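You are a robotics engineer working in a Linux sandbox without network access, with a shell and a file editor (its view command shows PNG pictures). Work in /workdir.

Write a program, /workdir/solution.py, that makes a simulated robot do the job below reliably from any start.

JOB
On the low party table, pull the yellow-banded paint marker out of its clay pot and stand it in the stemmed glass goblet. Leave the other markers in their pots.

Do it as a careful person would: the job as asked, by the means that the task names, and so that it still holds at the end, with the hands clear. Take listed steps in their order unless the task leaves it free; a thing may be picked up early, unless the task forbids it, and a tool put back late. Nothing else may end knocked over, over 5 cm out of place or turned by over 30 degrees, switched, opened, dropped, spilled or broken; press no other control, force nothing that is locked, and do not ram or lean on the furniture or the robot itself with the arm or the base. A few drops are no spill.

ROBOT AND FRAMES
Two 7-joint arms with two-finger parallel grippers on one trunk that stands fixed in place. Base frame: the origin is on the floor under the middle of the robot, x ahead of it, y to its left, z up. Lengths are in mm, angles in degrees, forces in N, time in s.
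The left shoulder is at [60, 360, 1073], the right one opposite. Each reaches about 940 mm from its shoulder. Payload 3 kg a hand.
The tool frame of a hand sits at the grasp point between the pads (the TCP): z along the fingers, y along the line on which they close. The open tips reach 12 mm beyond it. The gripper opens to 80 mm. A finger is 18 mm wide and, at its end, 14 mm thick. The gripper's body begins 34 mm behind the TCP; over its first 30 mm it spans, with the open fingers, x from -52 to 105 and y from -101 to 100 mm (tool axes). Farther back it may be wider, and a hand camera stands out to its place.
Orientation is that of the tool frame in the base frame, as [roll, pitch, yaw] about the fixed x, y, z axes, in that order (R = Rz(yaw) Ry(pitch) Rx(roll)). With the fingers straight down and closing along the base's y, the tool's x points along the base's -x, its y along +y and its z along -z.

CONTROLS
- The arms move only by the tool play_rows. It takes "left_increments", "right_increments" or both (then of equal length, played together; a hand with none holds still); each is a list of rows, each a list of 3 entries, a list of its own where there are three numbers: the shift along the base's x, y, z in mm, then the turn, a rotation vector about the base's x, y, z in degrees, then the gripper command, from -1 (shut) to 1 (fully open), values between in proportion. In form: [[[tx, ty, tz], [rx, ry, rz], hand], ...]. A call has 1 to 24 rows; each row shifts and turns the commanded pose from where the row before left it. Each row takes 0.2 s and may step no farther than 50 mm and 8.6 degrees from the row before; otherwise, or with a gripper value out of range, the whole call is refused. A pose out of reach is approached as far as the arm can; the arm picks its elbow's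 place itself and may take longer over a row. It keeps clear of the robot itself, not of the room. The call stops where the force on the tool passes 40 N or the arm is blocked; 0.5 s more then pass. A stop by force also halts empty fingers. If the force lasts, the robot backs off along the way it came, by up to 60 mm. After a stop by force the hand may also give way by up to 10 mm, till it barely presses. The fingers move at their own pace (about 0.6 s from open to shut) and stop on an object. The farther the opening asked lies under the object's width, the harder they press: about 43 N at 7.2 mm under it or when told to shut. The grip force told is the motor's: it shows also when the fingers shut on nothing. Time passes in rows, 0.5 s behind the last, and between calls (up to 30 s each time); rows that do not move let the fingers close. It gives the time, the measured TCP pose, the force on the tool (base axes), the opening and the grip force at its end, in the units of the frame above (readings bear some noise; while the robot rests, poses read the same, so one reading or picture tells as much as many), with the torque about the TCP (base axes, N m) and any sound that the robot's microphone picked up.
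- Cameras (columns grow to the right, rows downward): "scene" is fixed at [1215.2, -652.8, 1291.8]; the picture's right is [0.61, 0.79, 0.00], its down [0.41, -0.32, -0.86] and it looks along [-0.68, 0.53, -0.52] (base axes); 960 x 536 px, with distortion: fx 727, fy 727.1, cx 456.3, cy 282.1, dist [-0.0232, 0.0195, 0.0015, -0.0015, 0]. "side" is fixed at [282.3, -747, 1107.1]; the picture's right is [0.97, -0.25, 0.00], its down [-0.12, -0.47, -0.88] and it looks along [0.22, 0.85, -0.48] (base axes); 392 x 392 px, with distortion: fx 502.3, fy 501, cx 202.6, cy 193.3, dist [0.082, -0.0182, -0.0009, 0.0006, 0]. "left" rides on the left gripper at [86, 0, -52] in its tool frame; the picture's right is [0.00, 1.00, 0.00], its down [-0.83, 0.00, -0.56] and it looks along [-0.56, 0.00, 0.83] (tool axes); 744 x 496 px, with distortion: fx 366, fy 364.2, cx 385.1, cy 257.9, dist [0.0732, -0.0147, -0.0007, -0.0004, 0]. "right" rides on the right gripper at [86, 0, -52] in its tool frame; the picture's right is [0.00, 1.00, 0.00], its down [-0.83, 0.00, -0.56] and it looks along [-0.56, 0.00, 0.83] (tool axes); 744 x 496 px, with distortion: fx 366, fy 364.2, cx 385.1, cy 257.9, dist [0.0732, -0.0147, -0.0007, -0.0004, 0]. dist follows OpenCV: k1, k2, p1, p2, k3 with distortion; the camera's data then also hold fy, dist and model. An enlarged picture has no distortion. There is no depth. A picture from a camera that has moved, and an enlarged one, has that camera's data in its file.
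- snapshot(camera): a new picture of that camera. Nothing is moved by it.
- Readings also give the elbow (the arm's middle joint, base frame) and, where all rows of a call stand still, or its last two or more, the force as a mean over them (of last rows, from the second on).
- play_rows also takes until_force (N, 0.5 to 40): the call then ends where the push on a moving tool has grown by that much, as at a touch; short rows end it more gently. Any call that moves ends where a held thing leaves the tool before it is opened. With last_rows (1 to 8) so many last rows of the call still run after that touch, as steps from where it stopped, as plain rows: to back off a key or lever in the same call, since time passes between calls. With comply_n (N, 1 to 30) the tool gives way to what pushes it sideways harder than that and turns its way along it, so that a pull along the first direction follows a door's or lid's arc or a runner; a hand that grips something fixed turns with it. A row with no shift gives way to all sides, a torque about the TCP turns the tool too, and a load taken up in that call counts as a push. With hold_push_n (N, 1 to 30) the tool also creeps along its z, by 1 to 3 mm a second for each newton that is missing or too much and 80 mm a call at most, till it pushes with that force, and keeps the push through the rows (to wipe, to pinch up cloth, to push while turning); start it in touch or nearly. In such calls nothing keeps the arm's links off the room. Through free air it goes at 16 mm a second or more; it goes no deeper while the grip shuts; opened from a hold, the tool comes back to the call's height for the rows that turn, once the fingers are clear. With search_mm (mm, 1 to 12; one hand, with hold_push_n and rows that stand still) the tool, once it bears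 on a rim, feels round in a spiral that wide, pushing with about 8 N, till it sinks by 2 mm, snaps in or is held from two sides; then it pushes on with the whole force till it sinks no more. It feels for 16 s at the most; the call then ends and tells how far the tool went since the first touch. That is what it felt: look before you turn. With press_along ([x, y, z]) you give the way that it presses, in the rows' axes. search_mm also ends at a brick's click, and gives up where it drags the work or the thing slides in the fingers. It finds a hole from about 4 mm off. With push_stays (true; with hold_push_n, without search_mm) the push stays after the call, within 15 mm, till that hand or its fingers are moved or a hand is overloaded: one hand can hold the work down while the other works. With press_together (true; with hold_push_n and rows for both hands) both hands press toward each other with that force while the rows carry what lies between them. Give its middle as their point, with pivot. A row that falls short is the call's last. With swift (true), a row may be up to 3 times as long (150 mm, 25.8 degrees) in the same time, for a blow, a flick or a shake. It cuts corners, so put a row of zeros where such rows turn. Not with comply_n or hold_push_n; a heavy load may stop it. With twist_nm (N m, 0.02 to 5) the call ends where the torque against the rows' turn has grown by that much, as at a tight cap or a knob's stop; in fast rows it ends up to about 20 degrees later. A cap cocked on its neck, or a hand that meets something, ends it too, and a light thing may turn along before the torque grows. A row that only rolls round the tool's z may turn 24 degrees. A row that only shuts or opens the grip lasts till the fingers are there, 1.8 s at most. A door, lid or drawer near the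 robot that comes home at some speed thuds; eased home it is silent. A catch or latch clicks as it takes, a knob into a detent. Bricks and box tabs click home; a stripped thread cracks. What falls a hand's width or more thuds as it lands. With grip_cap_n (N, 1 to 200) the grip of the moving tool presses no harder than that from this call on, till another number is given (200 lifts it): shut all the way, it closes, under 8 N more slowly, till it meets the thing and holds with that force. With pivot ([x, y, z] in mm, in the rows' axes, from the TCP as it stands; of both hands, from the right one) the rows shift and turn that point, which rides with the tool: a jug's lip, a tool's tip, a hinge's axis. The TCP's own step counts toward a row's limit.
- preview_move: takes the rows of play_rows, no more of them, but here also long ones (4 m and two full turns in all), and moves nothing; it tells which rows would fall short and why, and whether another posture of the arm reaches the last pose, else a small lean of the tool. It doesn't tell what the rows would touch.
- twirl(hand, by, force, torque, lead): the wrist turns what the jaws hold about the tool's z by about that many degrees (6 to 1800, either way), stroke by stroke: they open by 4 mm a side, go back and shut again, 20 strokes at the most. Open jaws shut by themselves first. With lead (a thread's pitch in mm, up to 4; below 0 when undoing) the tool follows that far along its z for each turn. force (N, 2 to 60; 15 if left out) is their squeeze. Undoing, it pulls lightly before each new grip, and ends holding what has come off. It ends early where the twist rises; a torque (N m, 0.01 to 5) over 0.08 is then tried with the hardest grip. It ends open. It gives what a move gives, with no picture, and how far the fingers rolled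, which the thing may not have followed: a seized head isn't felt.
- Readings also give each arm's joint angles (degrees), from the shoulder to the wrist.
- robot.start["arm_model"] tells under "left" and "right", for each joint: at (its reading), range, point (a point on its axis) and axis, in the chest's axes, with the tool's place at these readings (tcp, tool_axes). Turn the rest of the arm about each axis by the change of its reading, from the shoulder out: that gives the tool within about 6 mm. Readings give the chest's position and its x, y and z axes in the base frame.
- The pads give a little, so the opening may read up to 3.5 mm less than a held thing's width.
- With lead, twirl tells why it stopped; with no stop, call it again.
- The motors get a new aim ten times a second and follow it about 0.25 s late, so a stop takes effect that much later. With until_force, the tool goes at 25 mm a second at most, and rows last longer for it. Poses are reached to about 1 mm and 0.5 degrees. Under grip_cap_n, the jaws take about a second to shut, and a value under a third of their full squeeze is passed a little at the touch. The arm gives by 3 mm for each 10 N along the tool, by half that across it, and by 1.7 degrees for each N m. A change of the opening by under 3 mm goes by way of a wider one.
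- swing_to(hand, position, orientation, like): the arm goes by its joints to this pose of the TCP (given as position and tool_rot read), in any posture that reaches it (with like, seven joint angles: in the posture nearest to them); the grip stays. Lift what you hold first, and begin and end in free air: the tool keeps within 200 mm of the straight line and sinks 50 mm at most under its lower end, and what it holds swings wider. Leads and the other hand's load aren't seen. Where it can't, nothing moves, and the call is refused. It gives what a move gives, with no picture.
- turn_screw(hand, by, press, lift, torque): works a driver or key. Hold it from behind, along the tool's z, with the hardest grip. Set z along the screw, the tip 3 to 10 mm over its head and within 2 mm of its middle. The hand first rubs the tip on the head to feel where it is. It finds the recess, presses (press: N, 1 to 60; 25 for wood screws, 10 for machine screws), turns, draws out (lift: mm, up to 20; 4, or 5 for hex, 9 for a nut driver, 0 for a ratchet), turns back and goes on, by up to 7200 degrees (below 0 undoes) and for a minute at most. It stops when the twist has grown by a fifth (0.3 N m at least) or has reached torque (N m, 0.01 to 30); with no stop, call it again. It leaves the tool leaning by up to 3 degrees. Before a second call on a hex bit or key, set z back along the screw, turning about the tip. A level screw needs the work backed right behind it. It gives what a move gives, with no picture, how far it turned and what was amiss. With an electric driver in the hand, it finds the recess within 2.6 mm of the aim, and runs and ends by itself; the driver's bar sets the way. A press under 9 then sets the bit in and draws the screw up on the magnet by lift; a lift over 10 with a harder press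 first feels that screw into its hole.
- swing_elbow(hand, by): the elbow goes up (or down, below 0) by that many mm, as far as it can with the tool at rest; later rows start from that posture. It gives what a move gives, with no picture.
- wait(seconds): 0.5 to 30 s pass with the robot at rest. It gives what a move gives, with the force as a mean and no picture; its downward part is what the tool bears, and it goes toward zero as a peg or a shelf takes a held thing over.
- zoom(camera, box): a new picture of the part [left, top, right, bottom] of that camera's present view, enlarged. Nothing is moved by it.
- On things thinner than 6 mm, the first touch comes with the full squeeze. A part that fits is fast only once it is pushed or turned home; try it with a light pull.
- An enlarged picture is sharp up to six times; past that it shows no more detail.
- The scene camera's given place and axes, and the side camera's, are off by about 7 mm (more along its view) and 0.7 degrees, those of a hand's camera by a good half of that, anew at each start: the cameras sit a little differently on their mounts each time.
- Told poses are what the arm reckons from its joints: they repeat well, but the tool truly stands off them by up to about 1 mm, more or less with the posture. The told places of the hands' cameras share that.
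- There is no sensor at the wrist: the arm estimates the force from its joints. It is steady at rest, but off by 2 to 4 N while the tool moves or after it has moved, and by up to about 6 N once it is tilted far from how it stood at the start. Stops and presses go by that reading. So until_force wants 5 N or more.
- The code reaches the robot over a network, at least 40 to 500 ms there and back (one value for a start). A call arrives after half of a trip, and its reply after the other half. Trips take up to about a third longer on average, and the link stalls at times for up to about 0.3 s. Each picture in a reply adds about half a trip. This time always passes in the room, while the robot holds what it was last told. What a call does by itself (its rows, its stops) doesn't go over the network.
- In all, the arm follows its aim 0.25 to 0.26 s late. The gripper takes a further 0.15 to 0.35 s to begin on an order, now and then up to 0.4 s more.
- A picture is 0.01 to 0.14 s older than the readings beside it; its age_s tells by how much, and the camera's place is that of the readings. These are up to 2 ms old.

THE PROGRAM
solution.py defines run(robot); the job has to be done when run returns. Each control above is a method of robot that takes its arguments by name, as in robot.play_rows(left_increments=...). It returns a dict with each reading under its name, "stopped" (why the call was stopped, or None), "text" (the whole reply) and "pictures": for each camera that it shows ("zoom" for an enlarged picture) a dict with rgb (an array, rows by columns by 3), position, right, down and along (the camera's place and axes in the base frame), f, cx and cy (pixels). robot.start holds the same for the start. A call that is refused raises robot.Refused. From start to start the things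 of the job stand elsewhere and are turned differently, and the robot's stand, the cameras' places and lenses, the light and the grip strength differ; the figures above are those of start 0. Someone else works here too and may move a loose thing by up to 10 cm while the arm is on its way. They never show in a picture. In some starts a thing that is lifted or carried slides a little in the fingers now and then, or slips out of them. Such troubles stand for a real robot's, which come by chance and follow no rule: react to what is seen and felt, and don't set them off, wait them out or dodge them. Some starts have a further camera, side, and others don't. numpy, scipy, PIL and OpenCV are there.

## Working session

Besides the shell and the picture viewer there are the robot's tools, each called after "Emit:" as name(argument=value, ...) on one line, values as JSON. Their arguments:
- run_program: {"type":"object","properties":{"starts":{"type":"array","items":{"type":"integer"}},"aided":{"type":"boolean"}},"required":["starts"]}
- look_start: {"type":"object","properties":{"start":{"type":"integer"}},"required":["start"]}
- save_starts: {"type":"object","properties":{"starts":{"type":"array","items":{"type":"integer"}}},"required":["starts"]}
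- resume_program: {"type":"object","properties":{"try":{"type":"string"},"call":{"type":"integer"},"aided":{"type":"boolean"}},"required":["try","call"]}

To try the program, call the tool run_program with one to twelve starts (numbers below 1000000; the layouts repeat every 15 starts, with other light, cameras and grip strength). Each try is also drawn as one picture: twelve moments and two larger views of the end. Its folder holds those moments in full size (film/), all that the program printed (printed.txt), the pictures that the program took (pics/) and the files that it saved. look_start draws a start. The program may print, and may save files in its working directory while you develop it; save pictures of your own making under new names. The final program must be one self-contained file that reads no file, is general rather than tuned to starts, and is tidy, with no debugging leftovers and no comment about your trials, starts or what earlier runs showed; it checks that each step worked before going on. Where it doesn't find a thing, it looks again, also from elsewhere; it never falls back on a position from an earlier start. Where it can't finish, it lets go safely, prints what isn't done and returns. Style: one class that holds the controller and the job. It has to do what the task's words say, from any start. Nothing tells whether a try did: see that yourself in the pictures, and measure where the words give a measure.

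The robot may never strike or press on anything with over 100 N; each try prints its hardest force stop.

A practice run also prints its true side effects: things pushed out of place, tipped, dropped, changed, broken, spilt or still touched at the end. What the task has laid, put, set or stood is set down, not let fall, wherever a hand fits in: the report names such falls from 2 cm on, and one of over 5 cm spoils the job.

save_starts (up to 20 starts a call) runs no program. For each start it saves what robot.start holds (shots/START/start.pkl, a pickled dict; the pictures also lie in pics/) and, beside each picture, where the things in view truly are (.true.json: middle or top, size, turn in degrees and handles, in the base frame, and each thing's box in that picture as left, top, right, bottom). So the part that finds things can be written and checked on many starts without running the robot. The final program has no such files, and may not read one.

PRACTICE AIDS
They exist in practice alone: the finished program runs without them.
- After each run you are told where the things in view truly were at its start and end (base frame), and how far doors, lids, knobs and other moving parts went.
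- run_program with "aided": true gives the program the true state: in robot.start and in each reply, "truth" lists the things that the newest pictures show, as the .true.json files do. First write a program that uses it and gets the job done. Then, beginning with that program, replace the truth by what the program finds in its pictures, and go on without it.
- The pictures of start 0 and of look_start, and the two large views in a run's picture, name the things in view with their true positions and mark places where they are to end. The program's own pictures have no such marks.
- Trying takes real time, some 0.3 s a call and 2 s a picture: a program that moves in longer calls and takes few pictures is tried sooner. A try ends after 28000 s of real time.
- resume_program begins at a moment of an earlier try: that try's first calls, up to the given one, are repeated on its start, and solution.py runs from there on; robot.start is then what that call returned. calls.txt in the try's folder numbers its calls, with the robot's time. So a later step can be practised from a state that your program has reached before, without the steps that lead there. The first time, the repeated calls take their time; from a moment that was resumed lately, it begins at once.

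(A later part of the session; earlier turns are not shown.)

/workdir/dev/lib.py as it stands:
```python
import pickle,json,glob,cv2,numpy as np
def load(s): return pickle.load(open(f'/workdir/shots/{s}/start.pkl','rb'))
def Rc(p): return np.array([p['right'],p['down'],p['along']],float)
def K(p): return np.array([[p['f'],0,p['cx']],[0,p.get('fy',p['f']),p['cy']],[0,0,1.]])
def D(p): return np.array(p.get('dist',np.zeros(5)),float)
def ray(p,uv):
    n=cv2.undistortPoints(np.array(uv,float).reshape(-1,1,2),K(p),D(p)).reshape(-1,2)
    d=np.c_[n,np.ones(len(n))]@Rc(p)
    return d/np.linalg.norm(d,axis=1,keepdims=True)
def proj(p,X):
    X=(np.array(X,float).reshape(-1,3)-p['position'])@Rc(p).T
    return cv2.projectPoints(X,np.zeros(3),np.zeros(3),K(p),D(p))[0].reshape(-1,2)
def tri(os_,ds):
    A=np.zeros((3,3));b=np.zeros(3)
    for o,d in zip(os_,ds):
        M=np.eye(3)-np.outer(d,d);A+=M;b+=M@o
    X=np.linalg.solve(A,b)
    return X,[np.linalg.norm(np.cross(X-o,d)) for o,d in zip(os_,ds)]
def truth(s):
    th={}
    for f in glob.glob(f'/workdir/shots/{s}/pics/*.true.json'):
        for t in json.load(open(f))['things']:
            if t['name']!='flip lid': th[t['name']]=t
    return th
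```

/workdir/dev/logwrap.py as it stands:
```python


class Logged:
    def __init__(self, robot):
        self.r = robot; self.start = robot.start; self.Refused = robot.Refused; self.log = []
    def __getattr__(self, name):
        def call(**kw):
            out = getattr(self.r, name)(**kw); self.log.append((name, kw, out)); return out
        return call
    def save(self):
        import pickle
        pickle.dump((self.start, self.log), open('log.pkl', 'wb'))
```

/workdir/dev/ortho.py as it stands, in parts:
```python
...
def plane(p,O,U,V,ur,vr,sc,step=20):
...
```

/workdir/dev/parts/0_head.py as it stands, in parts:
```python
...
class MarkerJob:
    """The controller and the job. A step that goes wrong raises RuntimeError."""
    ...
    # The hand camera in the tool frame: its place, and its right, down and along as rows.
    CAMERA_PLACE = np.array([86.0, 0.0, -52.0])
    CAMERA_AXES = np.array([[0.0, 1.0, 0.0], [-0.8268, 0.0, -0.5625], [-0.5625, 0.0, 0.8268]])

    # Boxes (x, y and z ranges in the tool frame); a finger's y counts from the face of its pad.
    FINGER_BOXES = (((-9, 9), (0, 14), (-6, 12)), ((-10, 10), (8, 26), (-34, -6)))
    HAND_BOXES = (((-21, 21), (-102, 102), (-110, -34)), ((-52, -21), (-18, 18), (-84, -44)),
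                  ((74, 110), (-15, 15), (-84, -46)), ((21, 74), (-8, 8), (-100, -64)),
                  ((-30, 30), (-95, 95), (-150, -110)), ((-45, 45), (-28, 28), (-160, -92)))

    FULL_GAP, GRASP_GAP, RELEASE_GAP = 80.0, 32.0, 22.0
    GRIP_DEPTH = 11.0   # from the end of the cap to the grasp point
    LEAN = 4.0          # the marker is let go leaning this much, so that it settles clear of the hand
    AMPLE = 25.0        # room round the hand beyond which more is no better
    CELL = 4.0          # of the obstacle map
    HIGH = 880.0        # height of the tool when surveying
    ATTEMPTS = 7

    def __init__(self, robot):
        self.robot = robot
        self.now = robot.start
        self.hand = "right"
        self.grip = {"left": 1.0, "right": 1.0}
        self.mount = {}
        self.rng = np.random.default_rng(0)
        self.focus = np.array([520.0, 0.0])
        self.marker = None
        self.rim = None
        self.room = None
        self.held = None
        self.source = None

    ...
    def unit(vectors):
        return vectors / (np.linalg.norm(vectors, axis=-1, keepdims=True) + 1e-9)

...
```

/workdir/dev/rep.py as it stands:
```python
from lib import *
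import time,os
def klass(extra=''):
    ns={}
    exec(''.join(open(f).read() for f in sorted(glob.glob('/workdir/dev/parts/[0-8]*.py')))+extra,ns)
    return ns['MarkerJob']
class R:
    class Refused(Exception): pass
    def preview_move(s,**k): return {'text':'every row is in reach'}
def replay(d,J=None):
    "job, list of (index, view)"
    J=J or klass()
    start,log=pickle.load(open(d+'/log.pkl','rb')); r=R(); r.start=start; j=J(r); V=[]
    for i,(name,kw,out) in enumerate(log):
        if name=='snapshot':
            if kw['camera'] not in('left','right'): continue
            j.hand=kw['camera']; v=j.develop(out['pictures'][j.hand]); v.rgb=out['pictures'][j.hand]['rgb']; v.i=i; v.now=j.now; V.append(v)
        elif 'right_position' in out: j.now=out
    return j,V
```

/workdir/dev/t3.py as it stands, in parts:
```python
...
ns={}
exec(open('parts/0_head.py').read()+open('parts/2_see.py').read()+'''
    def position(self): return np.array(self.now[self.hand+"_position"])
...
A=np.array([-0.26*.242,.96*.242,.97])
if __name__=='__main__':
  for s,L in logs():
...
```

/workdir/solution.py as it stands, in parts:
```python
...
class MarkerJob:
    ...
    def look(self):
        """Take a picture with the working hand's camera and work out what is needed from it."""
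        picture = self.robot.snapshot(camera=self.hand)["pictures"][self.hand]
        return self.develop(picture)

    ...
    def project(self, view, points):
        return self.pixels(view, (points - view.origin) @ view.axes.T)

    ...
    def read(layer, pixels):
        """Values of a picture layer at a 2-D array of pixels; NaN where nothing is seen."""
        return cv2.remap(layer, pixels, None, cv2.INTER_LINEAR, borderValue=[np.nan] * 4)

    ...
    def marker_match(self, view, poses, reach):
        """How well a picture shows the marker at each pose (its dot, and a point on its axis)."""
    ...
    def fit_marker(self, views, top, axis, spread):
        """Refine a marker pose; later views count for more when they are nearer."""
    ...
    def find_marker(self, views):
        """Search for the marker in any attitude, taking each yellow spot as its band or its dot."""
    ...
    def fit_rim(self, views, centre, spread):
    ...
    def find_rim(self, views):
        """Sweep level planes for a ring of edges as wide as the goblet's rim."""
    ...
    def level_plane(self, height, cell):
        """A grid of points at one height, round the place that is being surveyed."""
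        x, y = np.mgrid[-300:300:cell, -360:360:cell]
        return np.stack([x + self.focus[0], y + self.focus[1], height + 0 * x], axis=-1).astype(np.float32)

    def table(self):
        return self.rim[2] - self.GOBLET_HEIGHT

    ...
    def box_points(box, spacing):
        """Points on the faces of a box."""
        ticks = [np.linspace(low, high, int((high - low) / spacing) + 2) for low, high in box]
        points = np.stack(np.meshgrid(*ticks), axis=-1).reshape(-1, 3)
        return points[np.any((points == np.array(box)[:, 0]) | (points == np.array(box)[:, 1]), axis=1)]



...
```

View /workdir/dev/a.png

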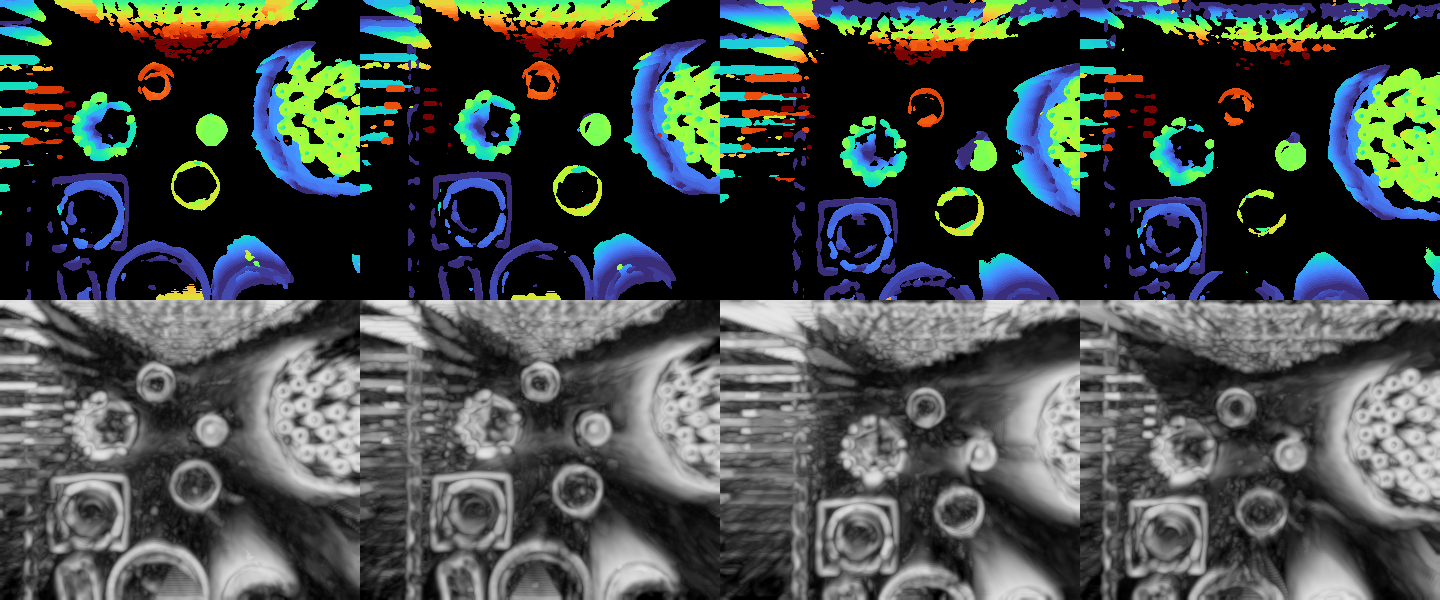

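```bash
cd /workdir/dev; cat > parts/1_move.py <<'EOF'

    # ---------------------------------------------------------------- moving

    def position(self):
        return np.array(self.now[self.hand + "_position"], float)

    def attitude(self):
        return Rotation.from_euler("xyz", self.now[self.hand + "_tool_rot"], degrees=True)

    def gap(self):
        return self.now[self.hand + "_finger_gap"]

    def gripping(self):
        """Whether the fingers are shut on something as thick as the marker."""
        return self.grip[self.hand] == -1 and 7 < self.gap() < 16

    @staticmethod
    def downward(yaw, tilt):
        """Fingers down with the camera's side toward yaw, then that side raised by tilt."""
        return Rotation.from_euler("ZXY", np.stack(np.broadcast_arrays(yaw, 180, tilt), axis=-1), degrees=True)

    def row(self, start, end, count=1):
        """One of count equal rows that lead from one pose (position, attitude) to another."""
        shift, turn = end[0] - start[0], (end[1] * start[1].inv()).as_rotvec(degrees=True)
        return [(shift / count).tolist(), (turn / count).tolist(), self.grip[self.hand]]

    def head_for(self, position, attitude, step=40.0, **options):
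        """Go straight toward a pose, step mm a row; tell why the move was stopped, if it was."""
        start, end = (self.position(), self.attitude()), (position, attitude)
        shift, turn, _ = self.row(start, end)
        count = int(max(np.linalg.norm(shift) / step, np.linalg.norm(turn) / min(8.0, step / 4))) + 1
        for done in range(0, count, 24):
            rows = [self.row(start, end, count)] * min(24, count - done)
            self.now = self.robot.play_rows(**{self.hand + "_increments": rows}, **options)
            if self.now["stopped"]:
                break
        return self.now["stopped"]

    def move(self, position, attitude, step=40.0):
        """Go straight to a pose, and make sure that the tool has got there."""
        stopped = self.head_for(position, attitude, step)
        if stopped:
            raise RuntimeError(f"a move was stopped: {stopped}")
        if np.linalg.norm(self.position() - position) > 5:
            raise RuntimeError("the hand fell short of its aim")

    def set_gap(self, gap):
        self.grip[self.hand] = 2 * gap / self.FULL_GAP - 1
        self.head_for(self.position(), self.attitude())

    def reachable(self, poses):
        """Whether the arm can go through these poses, from where it is."""
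        rows = [self.row(*pair) for pair in zip([(self.position(), self.attitude())] + poses, poses)]
        try:
            return "fall short" not in self.robot.preview_move(**{self.hand + "_increments": rows})["text"]
        except self.robot.Refused:
            return False

    def route(self, poses):
        """A way through these poses, with the wrist unwound first if need be; else None."""
        arm = self.robot.start["arm_model"][self.hand]
        sense = np.sign(np.dot(arm["axis"][6], arm["tool_axes"][2]))
        roll = sense * (np.mean(arm["range"][6]) - self.now[self.hand + "_joint angles"][6])
        unwound = (self.position(), self.attitude() * Rotation.from_euler("z", roll, degrees=True))
        return next((way for way in (poses, [unwound] + poses) if self.reachable(way)), None)

    def travel(self, position, attitude):
        """Go to a pose high over the table, or as near to it as the arm gets."""
        for pose in self.route([(position, attitude)]) or [(position, attitude)]:
            stopped = self.head_for(*pose)
            if stopped:
                raise RuntimeError(f"a move was stopped: {stopped}")

    def rise(self):
        self.head_for(np.r_[self.position()[:2], max(self.HIGH, self.position()[2])], self.attitude(), 30)

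    def change_hands(self):
        """Park the working hand at its side and go on with the other one."""
        self.rise()
        self.travel(np.array([480.0, 400.0 * self.SIDE[self.hand], self.HIGH + 50]), self.downward(180, 0))
        self.hand = "left" if self.hand == "right" else "right"
EOF
cat > parts/3_plan.py <<'EOF'
    # ---------------------------------------------------------------- room for the hand

    def agreement(self, views, plane):
        """How well the pictures agree on the edges in a plane; they do where a surface lies in it."""
        total = energy = count = 0
        for view in views:
            colour = self.read(view.colour, self.project(view, plane))
            edges = np.dstack([cv2.Sobel(colour, -1, 1, 0), cv2.Sobel(colour, -1, 0, 1)])
            size = np.sqrt(np.einsum("ijk,ijk->ij", edges, edges))
            edges = np.nan_to_num(edges / (size[..., None] + 0.64))
            total, energy = total + edges, energy + np.nan_to_num(size / (size + 0.64)) ** 2
            count = count + np.isfinite(size).astype(np.float32)
        shared = (np.einsum("ijk,ijk->ij", total, total) - energy) / np.maximum(count * (count - 1), 1)
        own = energy / np.maximum(count, 1)
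        return cv2.GaussianBlur(shared * (count >= 4), (0, 0), 2) / (cv2.GaussianBlur(own, (0, 0), 2) + 0.05)

    def map_room(self, views):
        """Map the distance to what stands on the table, leaving out the marker and the goblet."""
        planes = [self.level_plane(self.table() + height, self.CELL / 2) for height in np.arange(1, 70) * self.LAYER]
        agreement = np.stack([self.agreement(views, plane)[::2, ::2] for plane in planes], axis=-1)
        points = np.stack([plane[::2, ::2] for plane in planes], axis=2)
        surface = (agreement > 0.45) & (agreement == ndimage.maximum_filter1d(agreement, 15))
        surface &= np.linalg.norm(points[..., :2] - self.rim[:2], axis=-1) > self.RIM_RADIUS + 12
        if self.held is None:
            along = np.clip((points - self.marker.top) @ self.marker.axis, -5, self.LENGTH + 5)
            surface &= np.linalg.norm(points - self.marker.top - along[..., None] * self.marker.axis, axis=-1) > 16
        solid = np.logical_or.accumulate(surface[..., ::-1], axis=-1)[..., ::-1]
        solid = ndimage.binary_opening(solid, np.ones((2, 2, 1)))
        spacing = np.array([self.CELL, self.CELL, self.LAYER])
        self.room = SimpleNamespace(corner=points[0, 0, 0], spacing=spacing,
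                                    distance=ndimage.distance_transform_edt(~solid, spacing))

    def clearance(self, points):
        """Distances from points to the mapped things and to the goblet's wall."""
        cells = np.moveaxis((points - self.room.corner) / self.room.spacing, -1, 0)
        mapped = ndimage.map_coordinates(self.room.distance, cells, order=1, cval=10 * self.AMPLE)
        off_wall = np.linalg.norm(points[..., :2] - self.rim[:2], axis=-1) - self.RIM_RADIUS
        return np.minimum(mapped, np.hypot(off_wall, np.maximum(points[..., 2] - self.rim[2], 0)) - 2)

    @staticmethod
    def placed(points, positions, attitudes):
        """Tool points in the base frame, for each of a series of poses."""
        return points @ attitudes.as_matrix().transpose(0, 2, 1) + positions[:, None]

    def finger_points(self, gap):
        points = np.concatenate([self.box_points(box, 6) for box in self.FINGER_BOXES]) + [0, gap / 2, 0]
        return np.r_[points, points * [1, -1, 1]]

    def hand_room(self, positions, attitudes):
        """The least room round the gripper's body, its camera and the wrist, for each pose."""
        body = np.concatenate([self.box_points(box, 14) for box in self.HAND_BOXES])
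        body = self.placed(body, positions, attitudes)
        fingers = attitudes.apply([0, 0, 1])
        flange = positions - self.WRIST_BACK * fingers
        elbow = np.array([60, 360 * self.SIDE[self.hand], 1320])
        wrist = flange + self.WRIST_OFFSET * self.unit(np.cross(np.cross(fingers, elbow - flange), fingers))
        return np.min([self.clearance(body).min(axis=1), body[..., 2].min(axis=1) - self.table(),
                       self.clearance(flange) - self.WRIST_RADIUS, self.clearance(wrist) - self.WRIST_RADIUS], axis=0)

    def rank(self, positions, attitudes, shifts, gap, cost):
        """Numbers of the poses that leave room, there and when shifted, the best first."""
        hand = np.min([self.hand_room(positions + shift, attitudes) for shift in shifts], axis=0)
        fingers = np.min([self.clearance(self.placed(self.finger_points(gap), positions + shift, attitudes))
                          for shift in shifts], axis=(0, 2))
        merit = np.minimum(hand, self.AMPLE) + np.minimum(fingers, self.AMPLE / 3) - cost
        return [number for number in np.argsort(-merit) if hand[number] > 4 and fingers[number] > 1]

    # ---------------------------------------------------------------- planning

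    def ends(self, marker):
        return np.array([marker.top, marker.top + self.LENGTH * marker.axis])

    def grasp_poses(self, marker, by_cap, closing, bend):
        """Poses that take the marker by one end, closing square to it and near the given directions.

        The marker leaves the fingers at the angle bend, toward the camera's side. The tips
        stay above whatever it lies on.
        """
        axis = np.where(by_cap[:, None], marker.axis, -marker.axis)
        side = self.unit(np.cross(closing, axis))
        attitudes = Rotation.from_matrix(np.stack([side, np.cross(axis, side), axis], axis=-1))
        attitudes = attitudes * Rotation.from_euler("y", -bend[:, None], degrees=True)
        ends = self.ends(marker)
        positions = np.where(by_cap[:, None], *ends) + self.GRIP_DEPTH * axis
        lowest = self.placed(self.finger_points(self.GRASP_GAP), positions, attitudes)[..., 2].min(axis=1)
        raised = np.maximum(ends[:, 2].min() - self.BODY_RADIUS + 0.5 - lowest, 0)
        return positions + raised[:, None] * self.UP, attitudes, raised

    def plan_grasp(self):
        """Choose a grasp that leaves room and from which the goblet can be reached."""
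        roll, bend, by_cap = np.mgrid[0:360:10, -20:81:10, 0:2].reshape(3, -1)
        level = self.unit(np.cross(self.UP, self.marker.axis))
        closing = Rotation.from_rotvec(roll[:, None] * self.marker.axis, degrees=True).apply(level)
        positions, attitudes, raised = self.grasp_poses(self.marker, by_cap > 0, closing, bend)
        upright = attitudes.as_matrix()[:, 2]
        fit = np.flatnonzero((upright[:, 2] < -0.7) & (np.abs(upright[:, 1]) < 0.4) & (raised < 11))
        if not len(fit):
            return None
        back = -attitudes[fit].apply([0, 0, 1])
        shifts = [way * distance for way in (back, self.UP) for distance in (15, 40, 80, 140)] + [0]
        cost = 0.12 * np.abs(bend - 20) + 20 * (1 - by_cap) + (attitudes * self.attitude().inv()).magnitude()
        for number in fit[self.rank(positions[fit], attitudes[fit], shifts, self.GRASP_GAP, cost[fit])][:30]:
            position, attitude = positions[number], attitudes[number]
            path = [(position - attitude.apply([0, 0, distance]), attitude) for distance in (self.FAR, 0)]
            path = self.route([(np.r_[path[0][0][:2], self.HIGH], attitude), *path,
                               (position + self.LIFT * self.UP, attitude)])
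            held = self.in_tool(self.marker, position, attitude)
            if path and self.plan_standing(held, path) is not None:
                return SimpleNamespace(by_cap=by_cap[[number]] > 0, closing=closing[[number]], bend=bend[[number]],
                                       approach=path[:-2], held=held)
        return None

    @staticmethod
    def in_tool(marker, position, attitude):
        return SimpleNamespace(top=attitude.inv().apply(marker.top - position), axis=attitude.inv().apply(marker.axis))

    def free_end(self, held):
        """The end of the held marker that sticks out, and the way it points (tool frame)."""
        near, far = sorted(self.ends(held), key=np.linalg.norm)
        return far, self.unit(far - near)

    def plan_standing(self, held, before):
        """Choose the attitude in which to stand the marker, to be reached after the given poses."""
        tip, way = self.free_end(held)
        yaw, lean = np.meshgrid(np.arange(0, 360, 15), self.LEAN * np.array([1, -1, 2, -2]))
        attitudes = self.downward(yaw.ravel(), lean.ravel() - np.degrees(np.arctan2(way[0], way[2])))
        positions = self.rim - self.BOWL_DEPTH * self.UP - attitudes.apply(tip)
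        present = before[-1][1] if before else self.attitude()
        cost = 0.5 * np.abs(lean.ravel()) + 2 * (attitudes * present.inv()).magnitude()
        shifts = [height * self.UP for height in (0, 40, 80)]
        for number in self.rank(positions, attitudes, shifts, self.RELEASE_GAP, cost)[:20]:
            heights = (self.BOWL_DEPTH + 2 * self.AMPLE, -8)
            if self.reachable(before + [(positions[number] + h * self.UP, attitudes[number]) for h in heights]):
                return attitudes[number]
        return None

    def carrying_height(self, position, attitude):
        """The lowest height at which the hand and the marker get to a pose with ample room."""
        part = np.linspace(0, 1, 25)[:, None]
        attitudes = Rotation.from_rotvec(part * (attitude * self.attitude().inv()).as_rotvec()) * self.attitude()
        positions = self.position() + part * (position - self.position())
        points = np.r_[np.linspace(*self.ends(self.held), 20), self.finger_points(self.gap())]
        for height in np.arange(position[2], self.HIGH, 10):
            positions[:, 2] = height
            room = self.clearance(self.placed(points, positions, attitudes)).min()
            if min(room, self.hand_room(positions, attitudes).min()) > self.AMPLE:
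                return height
        return self.HIGH

EOF
cat > parts/4_job.py <<'EOF'
    # ---------------------------------------------------------------- the steps

    def survey(self):
        """Look at the table from a ring of places, and from other rings while something is missing."""
        self.rise()
        if self.held is None:
            self.set_gap(self.FULL_GAP)
        middle = self.focus
        for shift in ((0, 0), (0, -170), (0, 170), (110, 0), (-110, 0)):
            self.focus = middle + shift
            views = []
            for angle in np.radians(np.arange(255, 615, 60)):
                place = np.r_[self.focus + [80 * np.cos(angle), 130 * np.sin(angle)], self.HIGH]
                self.travel(place, self.downward(180, 24 - 8 * np.cos(angle)))
                views.append(self.look())
            rim = self.find_rim(views)
            self.rim = self.rim if rim is None else rim
            if self.held is None and self.rim is not None:
                self.marker = self.find_marker(views)
            if rim is not None and (self.held is not None or self.marker is not None):
                return views
        self.focus = middle
        raise RuntimeError("the goblet was not found" if self.rim is None else "the marker or the goblet was not found")

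    def pick(self, grasp):
        """Close in on the marker, looking again on the way; grip it and pull it straight up."""
        self.set_gap(self.GRASP_GAP)
        for pose in grasp.approach:
            self.move(*pose)
        views = []
        for distance, step in ((self.NEAR, 25), (0, 8)):
            views.append(self.look())
            marker = self.fit_marker(views, self.marker.top, self.marker.axis, 3)
            if min(marker.fits) < 0.45 or np.linalg.norm(marker.top - self.marker.top) > 12:
                raise RuntimeError("the marker is not where it was seen")
            positions, attitudes, _ = self.grasp_poses(marker, grasp.by_cap, grasp.closing, grasp.bend)
            self.source = positions[0], attitudes[0]
            aim = positions[0] - attitudes[0].apply([0, 0, distance])
            self.head_for(aim, attitudes[0], step, **({} if distance else {"until_force": 8}))
            if np.linalg.norm(self.position() - aim) > 5:
                raise RuntimeError("the hand met something on its way to the marker")
        self.set_gap(0)
        if not self.gripping():
            self.set_gap(self.GRASP_GAP)
            raise RuntimeError("the fingers did not shut on the marker")
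        self.held = self.in_tool(marker, self.position(), self.attitude())
        self.move(self.position() + self.LIFT * self.UP, self.attitude(), 15)

    def check_hold(self):
        """See how the marker sits in the fingers now; give the picture."""
        if not self.gripping():
            raise RuntimeError("the marker has slipped out of the fingers")
        view = self.look()
        turn, slide = np.mgrid[-45:46:3, -12:25:3].reshape(2, -1)
        turns = view.tool * Rotation.from_euler("y", turn[:, None], degrees=True)
        tops = view.tcp + turns.apply(self.held.top + slide[:, None] * self.free_end(self.held)[1])
        axes = turns.apply(self.held.axis)
        best = np.argmax(self.marker_match(view, np.c_[tops, tops + axes], 2.0))
        marker = self.fit_marker([view], tops[best], axes[best], 1.5)
        if marker.fits[0] < 0.4:
            raise RuntimeError("the marker is not seen in the fingers")
        self.held = self.in_tool(marker, view.tcp, view.tool)
        return view

    def over_goblet(self, attitude, height):
        """Where the tool is when the marker's free end is at a height over the middle of the rim."""
        return self.rim + height * self.UP - attitude.apply(self.free_end(self.held)[0])

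    def carry(self, attitude):
        """Bring the marker over the goblet."""
        aim = self.over_goblet(attitude, 1.2 * self.AMPLE)
        height = self.carrying_height(aim, attitude)
        if height > self.position()[2]:
            self.move(np.r_[self.position()[:2], height], self.attitude(), 20)
        self.move(np.r_[aim[:2], height], attitude, 25)
        if height > aim[2]:
            self.move(aim, attitude, 20)

    def check_goblet(self, view):
        """Find the rim afresh in a picture from close by."""
        rim, fit = self.fit_rim([view], self.rim, [4, 4, 0])
        if fit < 0.45 or np.linalg.norm(rim - self.rim) > 12:
            raise RuntimeError("the goblet is not where it was seen")
        self.rim = rim

    def lower(self, position, attitude):
        """Feel the way down to a little under a pose; tell whether something bears the marker there."""
        for _ in range(3):
            stopped = self.head_for(position - 12 * self.UP, attitude, 3, until_force=5)
            if not stopped or not self.gripping() or self.position()[2] < position[2] + 12:
                break
        return bool(stopped) and self.gripping() and self.position()[2] < position[2] + 12

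    def let_go(self):
        self.set_gap(self.RELEASE_GAP)
        self.held = None
        self.move(self.position() + 60 * self.UP, self.attitude(), 12)

    def stand(self, attitude):
        """Lower the marker to the bottom of the goblet and let it go there."""
        self.check_goblet(self.check_hold())
        self.move(self.over_goblet(attitude, self.AMPLE), attitude, 10)
        self.move(self.over_goblet(attitude, -0.4 * self.BOWL_DEPTH), attitude, 12)
        self.check_hold()
        self.move(self.over_goblet(attitude, 25 - self.BOWL_DEPTH), attitude, 12)
        if not self.lower(self.over_goblet(attitude, -self.BOWL_DEPTH), attitude):
            raise RuntimeError("the bottom of the goblet was not felt where it should be")
        self.let_go()

    def in_goblet(self, marker):
        low, high = sorted(self.ends(marker) - self.rim, key=lambda end: end[2])
        return np.linalg.norm(low[:2]) < 0.8 * self.RIM_RADIUS and abs(low[2] + self.BOWL_DEPTH) < 20 and high[2] > 0

    def seen_standing(self):
        """Draw back from the goblet and see that the marker stands in it, and the goblet too."""
        views = []
        for _ in range(2):
            self.move(self.position() + 55 * self.UP, self.attitude())
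            views.append(self.look())
        self.check_goblet(views[-1])
        self.marker = self.find_marker(views)
        return self.marker is not None and self.in_goblet(self.marker)

    def put_back(self):
        """Set the held marker down where it was taken, and let it go."""
        position, attitude = self.source
        self.rise()
        self.travel(np.r_[position[:2], self.HIGH], attitude)
        self.move(position + self.LENGTH * self.UP, attitude, 25)
        self.lower(position, attitude)
        self.let_go()

    # ---------------------------------------------------------------- the job

    def attempt(self):
        """Take the job from its present state to its end; tell whether it is seen to be done."""
        views = self.survey()
        if self.held is None and self.in_goblet(self.marker):
            return True
        self.map_room(views)
        if self.held is None:
            self.focus = (self.marker.top[:2] + self.rim[:2]) / 2
            grasp = self.plan_grasp()
            if grasp is None:
                self.change_hands()
                raise RuntimeError("no grasp was found that leaves room and is in reach")
            self.pick(grasp)
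        self.check_hold()
        attitude = self.plan_standing(self.held, [])
        if attitude is None:
            self.put_back()
            self.change_hands()
            raise RuntimeError("the goblet is out of this hand's reach")
        self.carry(attitude)
        self.stand(attitude)
        return self.seen_standing()

    def run(self):
        self.change_hands()
        done = False
        for _ in range(self.ATTEMPTS):
            try:
                done = self.attempt()
            except (RuntimeError, self.robot.Refused) as setback:
                print(f"Setback: {setback}.")
            if not self.gripping():
                self.held = None
            if done:
                break
        if self.held is not None:
            self.put_back()
        self.rise()
        print("The yellow-banded marker stands in the goblet." if done else
              "Not done: the yellow-banded marker was not seen to stand in the goblet.")
EOF
cat > parts/9_run.py <<'EOF'


def run(robot):
    MarkerJob(robot).run()
EOF
python3 - <<'EOF'
p='parts/0_head.py'; s=open(p).read()
s=s.replace('''(-160, -92)))

''','''(-160, -92)))
    WRIST_BACK, WRIST_OFFSET, WRIST_RADIUS = 207.0, 88.0, 55.0

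''')
s=s.replace('''    CELL = 4.0          # of the obstacle map
''','''    FAR, NEAR = 140.0, 45.0     # distances from which the marker is looked at before the grasp
    LIFT = 175.0        # this far up, the marker is out of its pot
    CELL, LAYER = 4.0, 6.0      # of the obstacle map
''')
s=s.replace('self.hand = "right"','self.hand = "left"')
open(p,'w').write(s)
EOF
cat > devrun.py <<'EOF'


def run(robot):
    import traceback
    r = Logged(robot); j = MarkerJob(r); notes = []
    def wrap(name, show):
        f = getattr(j, name)
        def g(*a, **k):
            out = f(*a, **k)
            notes.append(f"{len(r.log)} t={j.now['time_s']} {name} {show(out)}")
            return out
        setattr(j, name, g)
    rd = lambda x: None if x is None else np.round(x, 2).tolist()
    mk = lambda m: None if m is None else (rd(m.top), rd(m.axis), rd(getattr(m, 'fits', 0)))
    wrap('find_rim', rd); wrap('find_marker', mk)
    wrap('plan_grasp', lambda g: g and (g.bend, g.by_cap, rd(g.approach[-1][1].as_euler('ZXY', degrees=True)), len(g.approach)))
    wrap('plan_standing', lambda a: None if a is None else rd(a.as_euler('ZXY', degrees=True)))
    wrap('check_hold', lambda v: (mk(j.held), j.gap())); wrap('check_goblet', lambda v: rd(j.rim))
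    wrap('carrying_height', rd); wrap('lower', lambda o: (o, rd(j.position())))
    wrap('pick', lambda o: rd(j.source[0]))
    try:
        j.run()
    finally:
        r.save(); open('notes.txt', 'w').write('\n'.join(notes) + '\n')
EOF
cat > build.sh <<'EOF'
#!/bin/bash
cd /workdir/dev
if [ "$1" = final ]; then cat parts/*.py > ../solution.py; else cat parts/[0-8]*.py logwrap.py $2 devrun.py > ../solution.py; fi
python3 -m py_compile ../solution.py && rm -rf ../__pycache__ && wc ../solution.py
EOF
chmod +x build.sh; ./build.sh dev
cat > t5.py <<'EOF'
from rep import *
import sys
from scipy.spatial.transform import Rotation
def heightmap(j):
    solid=j.room.distance==0; h=solid.sum(-1)*6.0
    col=cv2.applyColorMap(np.clip(h/300*255,0,255).astype(np.uint8),cv2.COLORMAP_TURBO)*(h>0)[...,None]
    return cv2.resize(col.astype(np.uint8),None,fx=3,fy=3,interpolation=cv2.INTER_NEAREST)
if __name__=='__main__':
  ims=[]
  for d in sys.argv[1:]:
    j,V=replay(d); V=V[:6]; j.now=V[-1].now; j.rim=j.find_rim(V); j.marker=j.find_marker(V); t=time.time(); j.map_room(V); t1=time.time()
    g=j.plan_grasp(); print(d,t1-t,time.time()-t1)
    im=heightmap(j)
    if g:
        P,A,_=j.grasp_poses(j.marker,g.by_cap,g.closing,g.bend)
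        print(g.bend,g.by_cap,A.as_euler('ZXY',degrees=True).round(),A.apply([0,0,1]).round(2),j.hand_room(P,A),j.clearance(j.placed(j.finger_points(32),P,A)).min())
        pts=j.placed(np.concatenate([j.box_points(b,14) for b in j.HAND_BOXES[:3]]),P,A)[0]
        for q in (pts[:,:2]-j.room.corner[:2])/4*3: im[int(q[0]),int(q[1])]=255
    ims.append(im)
  while len(ims)%2: ims.append(ims[0]*0)
  cv2.imwrite('a.png',np.vstack([np.hstack(ims[i:i+2]) for i in range(0,len(ims),2)]))
EOF
python3 t5.py ../runs/006_*; python3 -c "
from lib import *
s=load(0); a=s['arm_model']['left']; print(a['range'][6],a['axis'][6],a['tool_axes'],a['at'])"
```

```text
  758  4541 40530 ../solution.py
../runs/006_start0 6.132259130477905 0.5044040679931641
[30] [ True] [[-164.   14.  150.]] [[-0.42 -0.34 -0.84]] [13.08420021] 14.397176986826668
../runs/006_start3 8.143072843551636 0.7304074764251709
[30] [ True] [[146.   9. 161.]] [[-0.35  0.06 -0.93]] [14.80086454] 9.681521432290907
../runs/006_start7 6.665210485458374 0.5087344646453857
[30] [ True] [[148.   9. 161.]] [[-0.36  0.05 -0.93]] [17.50372403] 11.289820659681311
../runs/006_start9 5.538730144500732 0.46467065811157227
[30] [ True] [[167.  13. 158.]] [[-0.42 -0.12 -0.9 ]] [14.02849674] 14.218503172123821
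[-209.0, 119.0] [-0.0015, 0.0003, 1.0] [[-1.0, 0.0, -0.0015], [0.0, 1.0, -0.0003], [0.0015, -0.0003, -1.0]] [20.81, 18.18, 2.05, 130.44, -1.27, 31.31, 23.83]
```

View /workdir/dev/a.png

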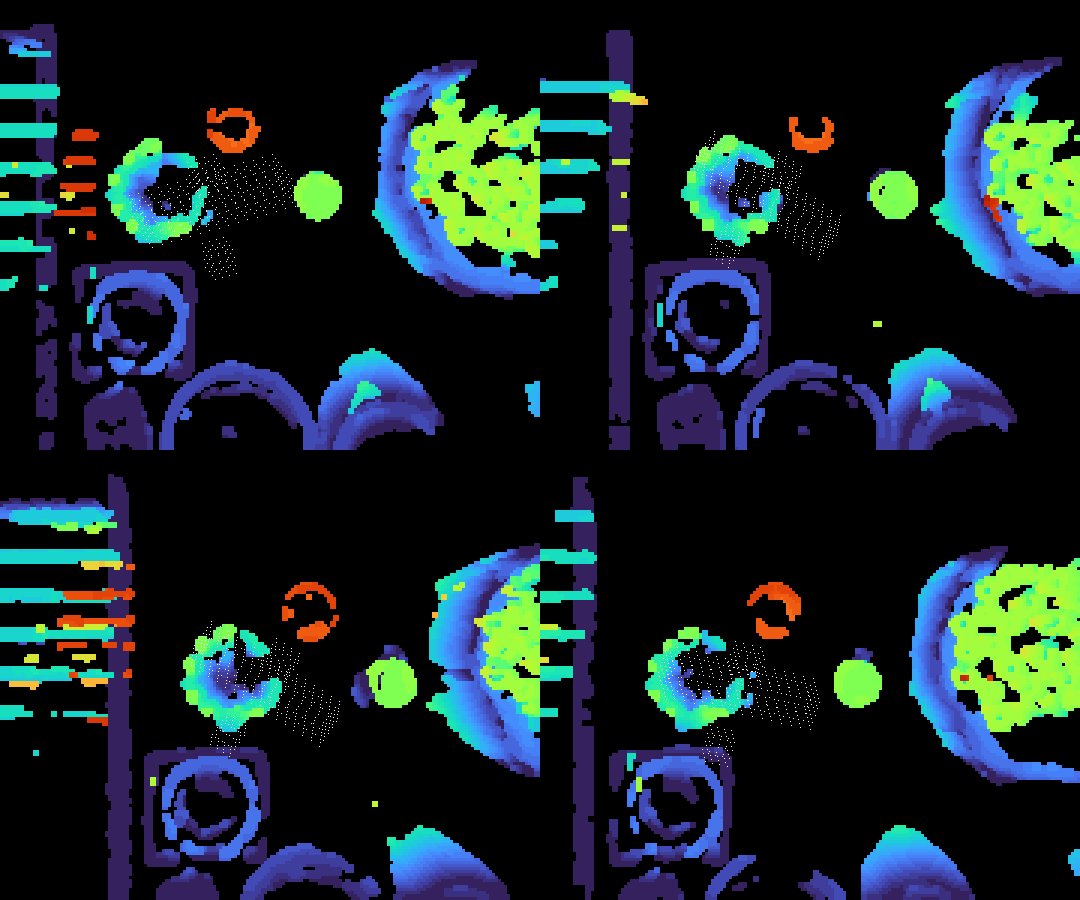

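Emit:
run_program(starts=[100,101,112])

```text
start 100: the program ran to its end; ended at 314 s after 251 calls; force stops 0; side effects: none; picture: runs/007_start100/film.png
truly, at the start (base frame, mm): yellow-banded paint marker middle [461.0, -65.0, 474.0], turned 89.0 degrees; glass goblet middle [606.0, 93.0, 490.0], turned -171.0 degrees; flip lid middle [525.0, 303.0, 548.0], turned to -0.0 degrees (shut 0.0, open 150.0); flip lid middle [524.0, 341.0, 548.0], turned to -0.0 degrees (shut 0.0, open 150.0); flip lid middle [490.0, 289.0, 548.0], turned to -0.0 degrees (shut 0.0, open 150.0); flip lid middle [551.0, 369.0, 548.0], turned to -0.0 degrees (shut 0.0, open 150.0); flip lid middle [473.0, 257.0, 548.0], turned to -0.0 degrees (shut 0.0, open 150.0); flip lid middle [483.0, 344.0, 548.0], turned to -0.0 degrees (shut 0.0, open 150.0); flip lid middle [510.0, 380.0, 548.0], turned to -0.0 degrees (shut 0.0, open 150.0); flip lid middle [540.0, 407.0, 548.0], turned to -0.0 degrees (shut 0.0, open 150.0); flip lid middle [457.0, 318.0, 548.0], turned to -0.0 degrees (shut 0.0, open 150.0); flip lid middle [437.0, 261.0, 548.0], turned to -0.0 degrees (shut 0.0, open 150.0); flip lid middle [429.0, 297.0, 548.0], turned to -0.0 degrees (shut 0.0, open 150.0); flip lid middle [474.0, 392.0, 548.0], turned to -0.0 degrees (shut 0.0, open 150.0); flip lid middle [501.0, 416.0, 548.0], turned to -0.0 degrees (shut 0.0, open 150.0); flip lid middle [442.0, 363.0, 548.0], turned to -0.0 degrees (shut 0.0, open 150.0)
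truly, at the end (base frame, mm): yellow-banded paint marker middle [461.0, -65.0, 474.0], turned 89.0 degrees; glass goblet middle [606.0, 93.0, 490.0], turned -171.0 degrees; carnation posy middle [408.0, 643.0, 603.0], turned 90.0 degrees; flip lid middle [474.0, 392.0, 548.0], turned to -0.0 degrees (shut 0.0, open 150.0); flip lid middle [501.0, 416.0, 548.0], turned to -0.0 degrees (shut 0.0, open 150.0); flip lid middle [447.0, 412.0, 548.0], turned to -0.0 degrees (shut 0.0, open 150.0); flip lid middle [510.0, 380.0, 548.0], turned to -0.0 degrees (shut 0.0, open 150.0); flip lid middle [471.0, 440.0, 548.0], turned to -0.0 degrees (shut 0.0, open 150.0); flip lid middle [442.0, 363.0, 548.0], turned to -0.0 degrees (shut 0.0, open 150.0); flip lid middle [483.0, 344.0, 548.0], turned to -0.0 degrees (shut 0.0, open 150.0); flip lid middle [540.0, 407.0, 548.0], turned to -0.0 degrees (shut 0.0, open 150.0); flip lid middle [523.0, 453.0, 548.0], turned to -0.0 degrees (shut 0.0, open 150.0); flip lid middle [416.0, 426.0, 548.0], turned to -0.0 degrees (shut 0.0, open 150.0); flip lid middle [433.0, 456.0, 548.0], turned to -0.0 degrees (shut 0.0, open 150.0); flip lid middle [524.0, 341.0, 548.0], turned to -0.0 degrees (shut 0.0, open 150.0); flip lid middle [551.0, 369.0, 548.0], turned to -0.0 degrees (shut 0.0, open 150.0)
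truly, parts that move: flip lid turns from 0 (shut) to 150 (open) degrees: -0 at the start, -0 to -0 on the way, -0 at the end; flip lid turns from 0 (shut) to 150 (open) degrees: -0 at the start, -0 to -0 on the way, -0 at the end; flip lid turns from 0 (shut) to 150 (open) degrees: -0 at the start, -0 to -0 on the way, -0 at the end; flip lid turns from 0 (shut) to 150 (open) degrees: -0 at the start, -0 to -0 on the way, -0 at the end; flip lid turns from 0 (shut) to 150 (open) degrees: -0 at the start, -0 to -0 on the way, -0 at the end; flip lid turns from 0 (shut) to 150 (open) degrees: -0 at the start, -0 to -0 on the way, -0 at the end; flip lid turns from 0 (shut) to 150 (open) degrees: -0 at the start, -0 to -0 on the way, -0 at the end; flip lid turns from 0 (shut) to 150 (open) degrees: -0 at the start, -0 to -0 on the way, -0 at the end
Setback: the marker is not where it was seen.
Setback: the marker is not where it was seen.
Setback: the marker is not where it was seen.
Setback: the marker is not where it was seen.
Setback: the marker is not where it was seen.
Setback: the marker is not where it was seen.
Setback: the marker is not where it was seen.
Not done: the yellow-banded marker was not seen to stand in the goblet.

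start 101: the program ran to its end; ended at 126 s after 95 calls; force stops 0; side effects: none; picture: runs/007_start101/film.png
truly, at the start (base frame, mm): yellow-banded paint marker middle [461.0, -65.0, 474.0], turned 89.0 degrees; glass goblet middle [592.0, 70.0, 490.0], turned -38.0 degrees; flip lid middle [525.0, 303.0, 548.0], turned to -0.0 degrees (shut 0.0, open 150.0); flip lid middle [490.0, 289.0, 548.0], turned to -0.0 degrees (shut 0.0, open 150.0); flip lid middle [473.0, 257.0, 548.0], turned to -0.0 degrees (shut 0.0, open 150.0); flip lid middle [524.0, 341.0, 548.0], turned to -0.0 degrees (shut 0.0, open 150.0); flip lid middle [551.0, 369.0, 548.0], turned to -0.0 degrees (shut 0.0, open 150.0); blue-banded paint marker middle [487.0, -141.0, 474.0], turned 88.0 degrees; teal-banded paint marker middle [461.0, -143.0, 474.0], turned 91.0 degrees; orange-banded paint marker middle [504.0, -127.0, 475.0], turned 89.0 degrees; red-banded paint marker middle [442.0, -131.0, 474.0], turned 91.0 degrees; flip lid middle [437.0, 261.0, 548.0], turned to -0.0 degrees (shut 0.0, open 150.0); flip lid middle [483.0, 344.0, 548.0], turned to -0.0 degrees (shut 0.0, open 150.0); flip lid middle [457.0, 318.0, 548.0], turned to -0.0 degrees (shut 0.0, open 150.0); flip lid middle [510.0, 380.0, 548.0], turned to -0.0 degrees (shut 0.0, open 150.0); black-banded paint marker middle [440.0, -115.0, 472.0], turned 94.0 degrees
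truly, at the end (base frame, mm): yellow-banded paint marker middle [598.0, 74.0, 532.0], turned -30.0 degrees; glass goblet middle [592.0, 70.0, 490.0], turned -38.0 degrees; carnation posy middle [408.0, 643.0, 603.0], turned 90.0 degrees; flip lid middle [474.0, 392.0, 548.0], turned to -0.0 degrees (shut 0.0, open 150.0); flip lid middle [501.0, 416.0, 548.0], turned to -0.0 degrees (shut 0.0, open 150.0); flip lid middle [447.0, 412.0, 548.0], turned to -0.0 degrees (shut 0.0, open 150.0); flip lid middle [510.0, 380.0, 548.0], turned to -0.0 degrees (shut 0.0, open 150.0); flip lid middle [471.0, 440.0, 548.0], turned to -0.0 degrees (shut 0.0, open 150.0); glass bud vase middle [386.0, 1.0, 526.0], turned 90.0 degrees; flip lid middle [442.0, 363.0, 548.0], turned to -0.0 degrees (shut 0.0, open 150.0); flip lid middle [483.0, 344.0, 548.0], turned to -0.0 degrees (shut 0.0, open 150.0); flip lid middle [540.0, 407.0, 548.0], turned to -0.0 degrees (shut 0.0, open 150.0); flip lid middle [523.0, 453.0, 548.0], turned to -0.0 degrees (shut 0.0, open 150.0); flip lid middle [416.0, 426.0, 548.0], turned to -0.0 degrees (shut 0.0, open 150.0); flip lid middle [433.0, 456.0, 548.0], turned to -0.0 degrees (shut 0.0, open 150.0); flip lid middle [524.0, 341.0, 548.0], turned to -0.0 degrees (shut 0.0, open 150.0)
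truly, parts that move: flip lid turns from 0 (shut) to 150 (open) degrees: -0 at the start, -0 to -0 on the way, -0 at the end; flip lid turns from 0 (shut) to 150 (open) degrees: -0 at the start, -0 to -0 on the way, -0 at the end; flip lid turns from 0 (shut) to 150 (open) degrees: -0 at the start, -0 to -0 on the way, -0 at the end; flip lid turns from 0 (shut) to 150 (open) degrees: -0 at the start, -0 to -0 on the way, -0 at the end; flip lid turns from 0 (shut) to 150 (open) degrees: -0 at the start, -0 to -0 on the way, -0 at the end; flip lid turns from 0 (shut) to 150 (open) degrees: -0 at the start, -0 to -0 on the way, -0 at the end; flip lid turns from 0 (shut) to 150 (open) degrees: -0 at the start, -0 to -0 on the way, -0 at the end; flip lid turns from 0 (shut) to 150 (open) degrees: -0 at the start, -0 to -0 on the way, -0 at the end
Setback: the goblet is not where it was seen.
The yellow-banded marker stands in the goblet.

start 112: the program ran to its end; ended at 89 s after 82 calls; force stops 0; side effects: none; picture: runs/007_start112/film.png
truly, at the start (base frame, mm): yellow-banded paint marker middle [511.0, -15.0, 474.0], turned 89.0 degrees; glass goblet middle [641.0, 117.0, 490.0], turned -96.0 degrees; flip lid middle [523.0, 307.0, 548.0], turned to -0.0 degrees (shut 0.0, open 150.0); flip lid middle [487.0, 311.0, 548.0], turned to -0.0 degrees (shut 0.0, open 150.0); flip lid middle [540.0, 339.0, 548.0], turned to -0.0 degrees (shut 0.0, open 150.0); flip lid middle [479.0, 347.0, 548.0], turned to -0.0 degrees (shut 0.0, open 150.0); flip lid middle [450.0, 305.0, 548.0], turned to -0.0 degrees (shut 0.0, open 150.0); flip lid middle [507.0, 368.0, 548.0], turned to -0.0 degrees (shut 0.0, open 150.0); flip lid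 middle [436.0, 335.0, 548.0], turned to -0.0 degrees (shut 0.0, open 150.0); flip lid middle [575.0, 353.0, 548.0], turned to -0.0 degrees (shut 0.0, open 150.0); flip lid middle [448.0, 367.0, 548.0], turned to -0.0 degrees (shut 0.0, open 150.0); flip lid middle [533.0, 394.0, 548.0], turned to -0.0 degrees (shut 0.0, open 150.0); flip lid middle [574.0, 391.0, 548.0], turned to -0.0 degrees (shut 0.0, open 150.0); flip lid middle [402.0, 338.0, 548.0], turned to -0.0 degrees (shut 0.0, open 150.0); flip lid middle [492.0, 413.0, 548.0], turned to -0.0 degrees (shut 0.0, open 150.0); flip lid middle [422.0, 392.0, 548.0], turned to -0.0 degrees (shut 0.0, open 150.0)
truly, at the end (base frame, mm): yellow-banded paint marker middle [642.0, 114.0, 532.0], turned 59.0 degrees; glass goblet middle [641.0, 117.0, 490.0], turned -96.0 degrees; flip lid middle [492.0, 413.0, 548.0], turned to -0.0 degrees (shut 0.0, open 150.0); flip lid middle [507.0, 368.0, 548.0], turned to -0.0 degrees (shut 0.0, open 150.0); flip lid middle [446.0, 427.0, 548.0], turned to -0.0 degrees (shut 0.0, open 150.0); glass bud vase middle [436.0, 51.0, 526.0], turned 90.0 degrees; flip lid middle [448.0, 367.0, 548.0], turned to -0.0 degrees (shut 0.0, open 150.0); flip lid middle [533.0, 394.0, 548.0], turned to -0.0 degrees (shut 0.0, open 150.0); flip lid middle [479.0, 347.0, 548.0], turned to -0.0 degrees (shut 0.0, open 150.0); flip lid middle [422.0, 392.0, 548.0], turned to -0.0 degrees (shut 0.0, open 150.0); flip lid middle [524.0, 442.0, 548.0], turned to -0.0 degrees (shut 0.0, open 150.0); flip lid middle [497.0, 462.0, 548.0], turned to -0.0 degrees (shut 0.0, open 150.0); flip lid middle [466.0, 476.0, 548.0], turned to -0.0 degrees (shut 0.0, open 150.0); flip lid middle [436.0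, 335.0, 548.0], turned to -0.0 degrees (shut 0.0, open 150.0); flip lid middle [560.0, 430.0, 548.0], turned to -0.0 degrees (shut 0.0, open 150.0); flip lid middle [540.0, 339.0, 548.0], turned to -0.0 degrees (shut 0.0, open 150.0)
truly, parts that move: flip lid turns from 0 (shut) to 150 (open) degrees: -0 at the start, -0 to -0 on the way, -0 at the end; flip lid turns from 0 (shut) to 150 (open) degrees: -0 at the start, -0 to -0 on the way, -0 at the end; flip lid turns from 0 (shut) to 150 (open) degrees: -0 at the start, -0 to -0 on the way, -0 at the end; flip lid turns from 0 (shut) to 150 (open) degrees: -0 at the start, -0 to -0 on the way, -0 at the end; flip lid turns from 0 (shut) to 150 (open) degrees: -0 at the start, -0 to -0 on the way, -0 at the end; flip lid turns from 0 (shut) to 150 (open) degrees: -0 at the start, -0 to -0 on the way, -0 at the end; flip lid turns from 0 (shut) to 150 (open) degrees: -0 at the start, -0 to -0 on the way, -0 at the end; flip lid turns from 0 (shut) to 150 (open) degrees: -0 at the start, -0 to -0 on the way, -0 at the end
The yellow-banded marker stands in the goblet.
```

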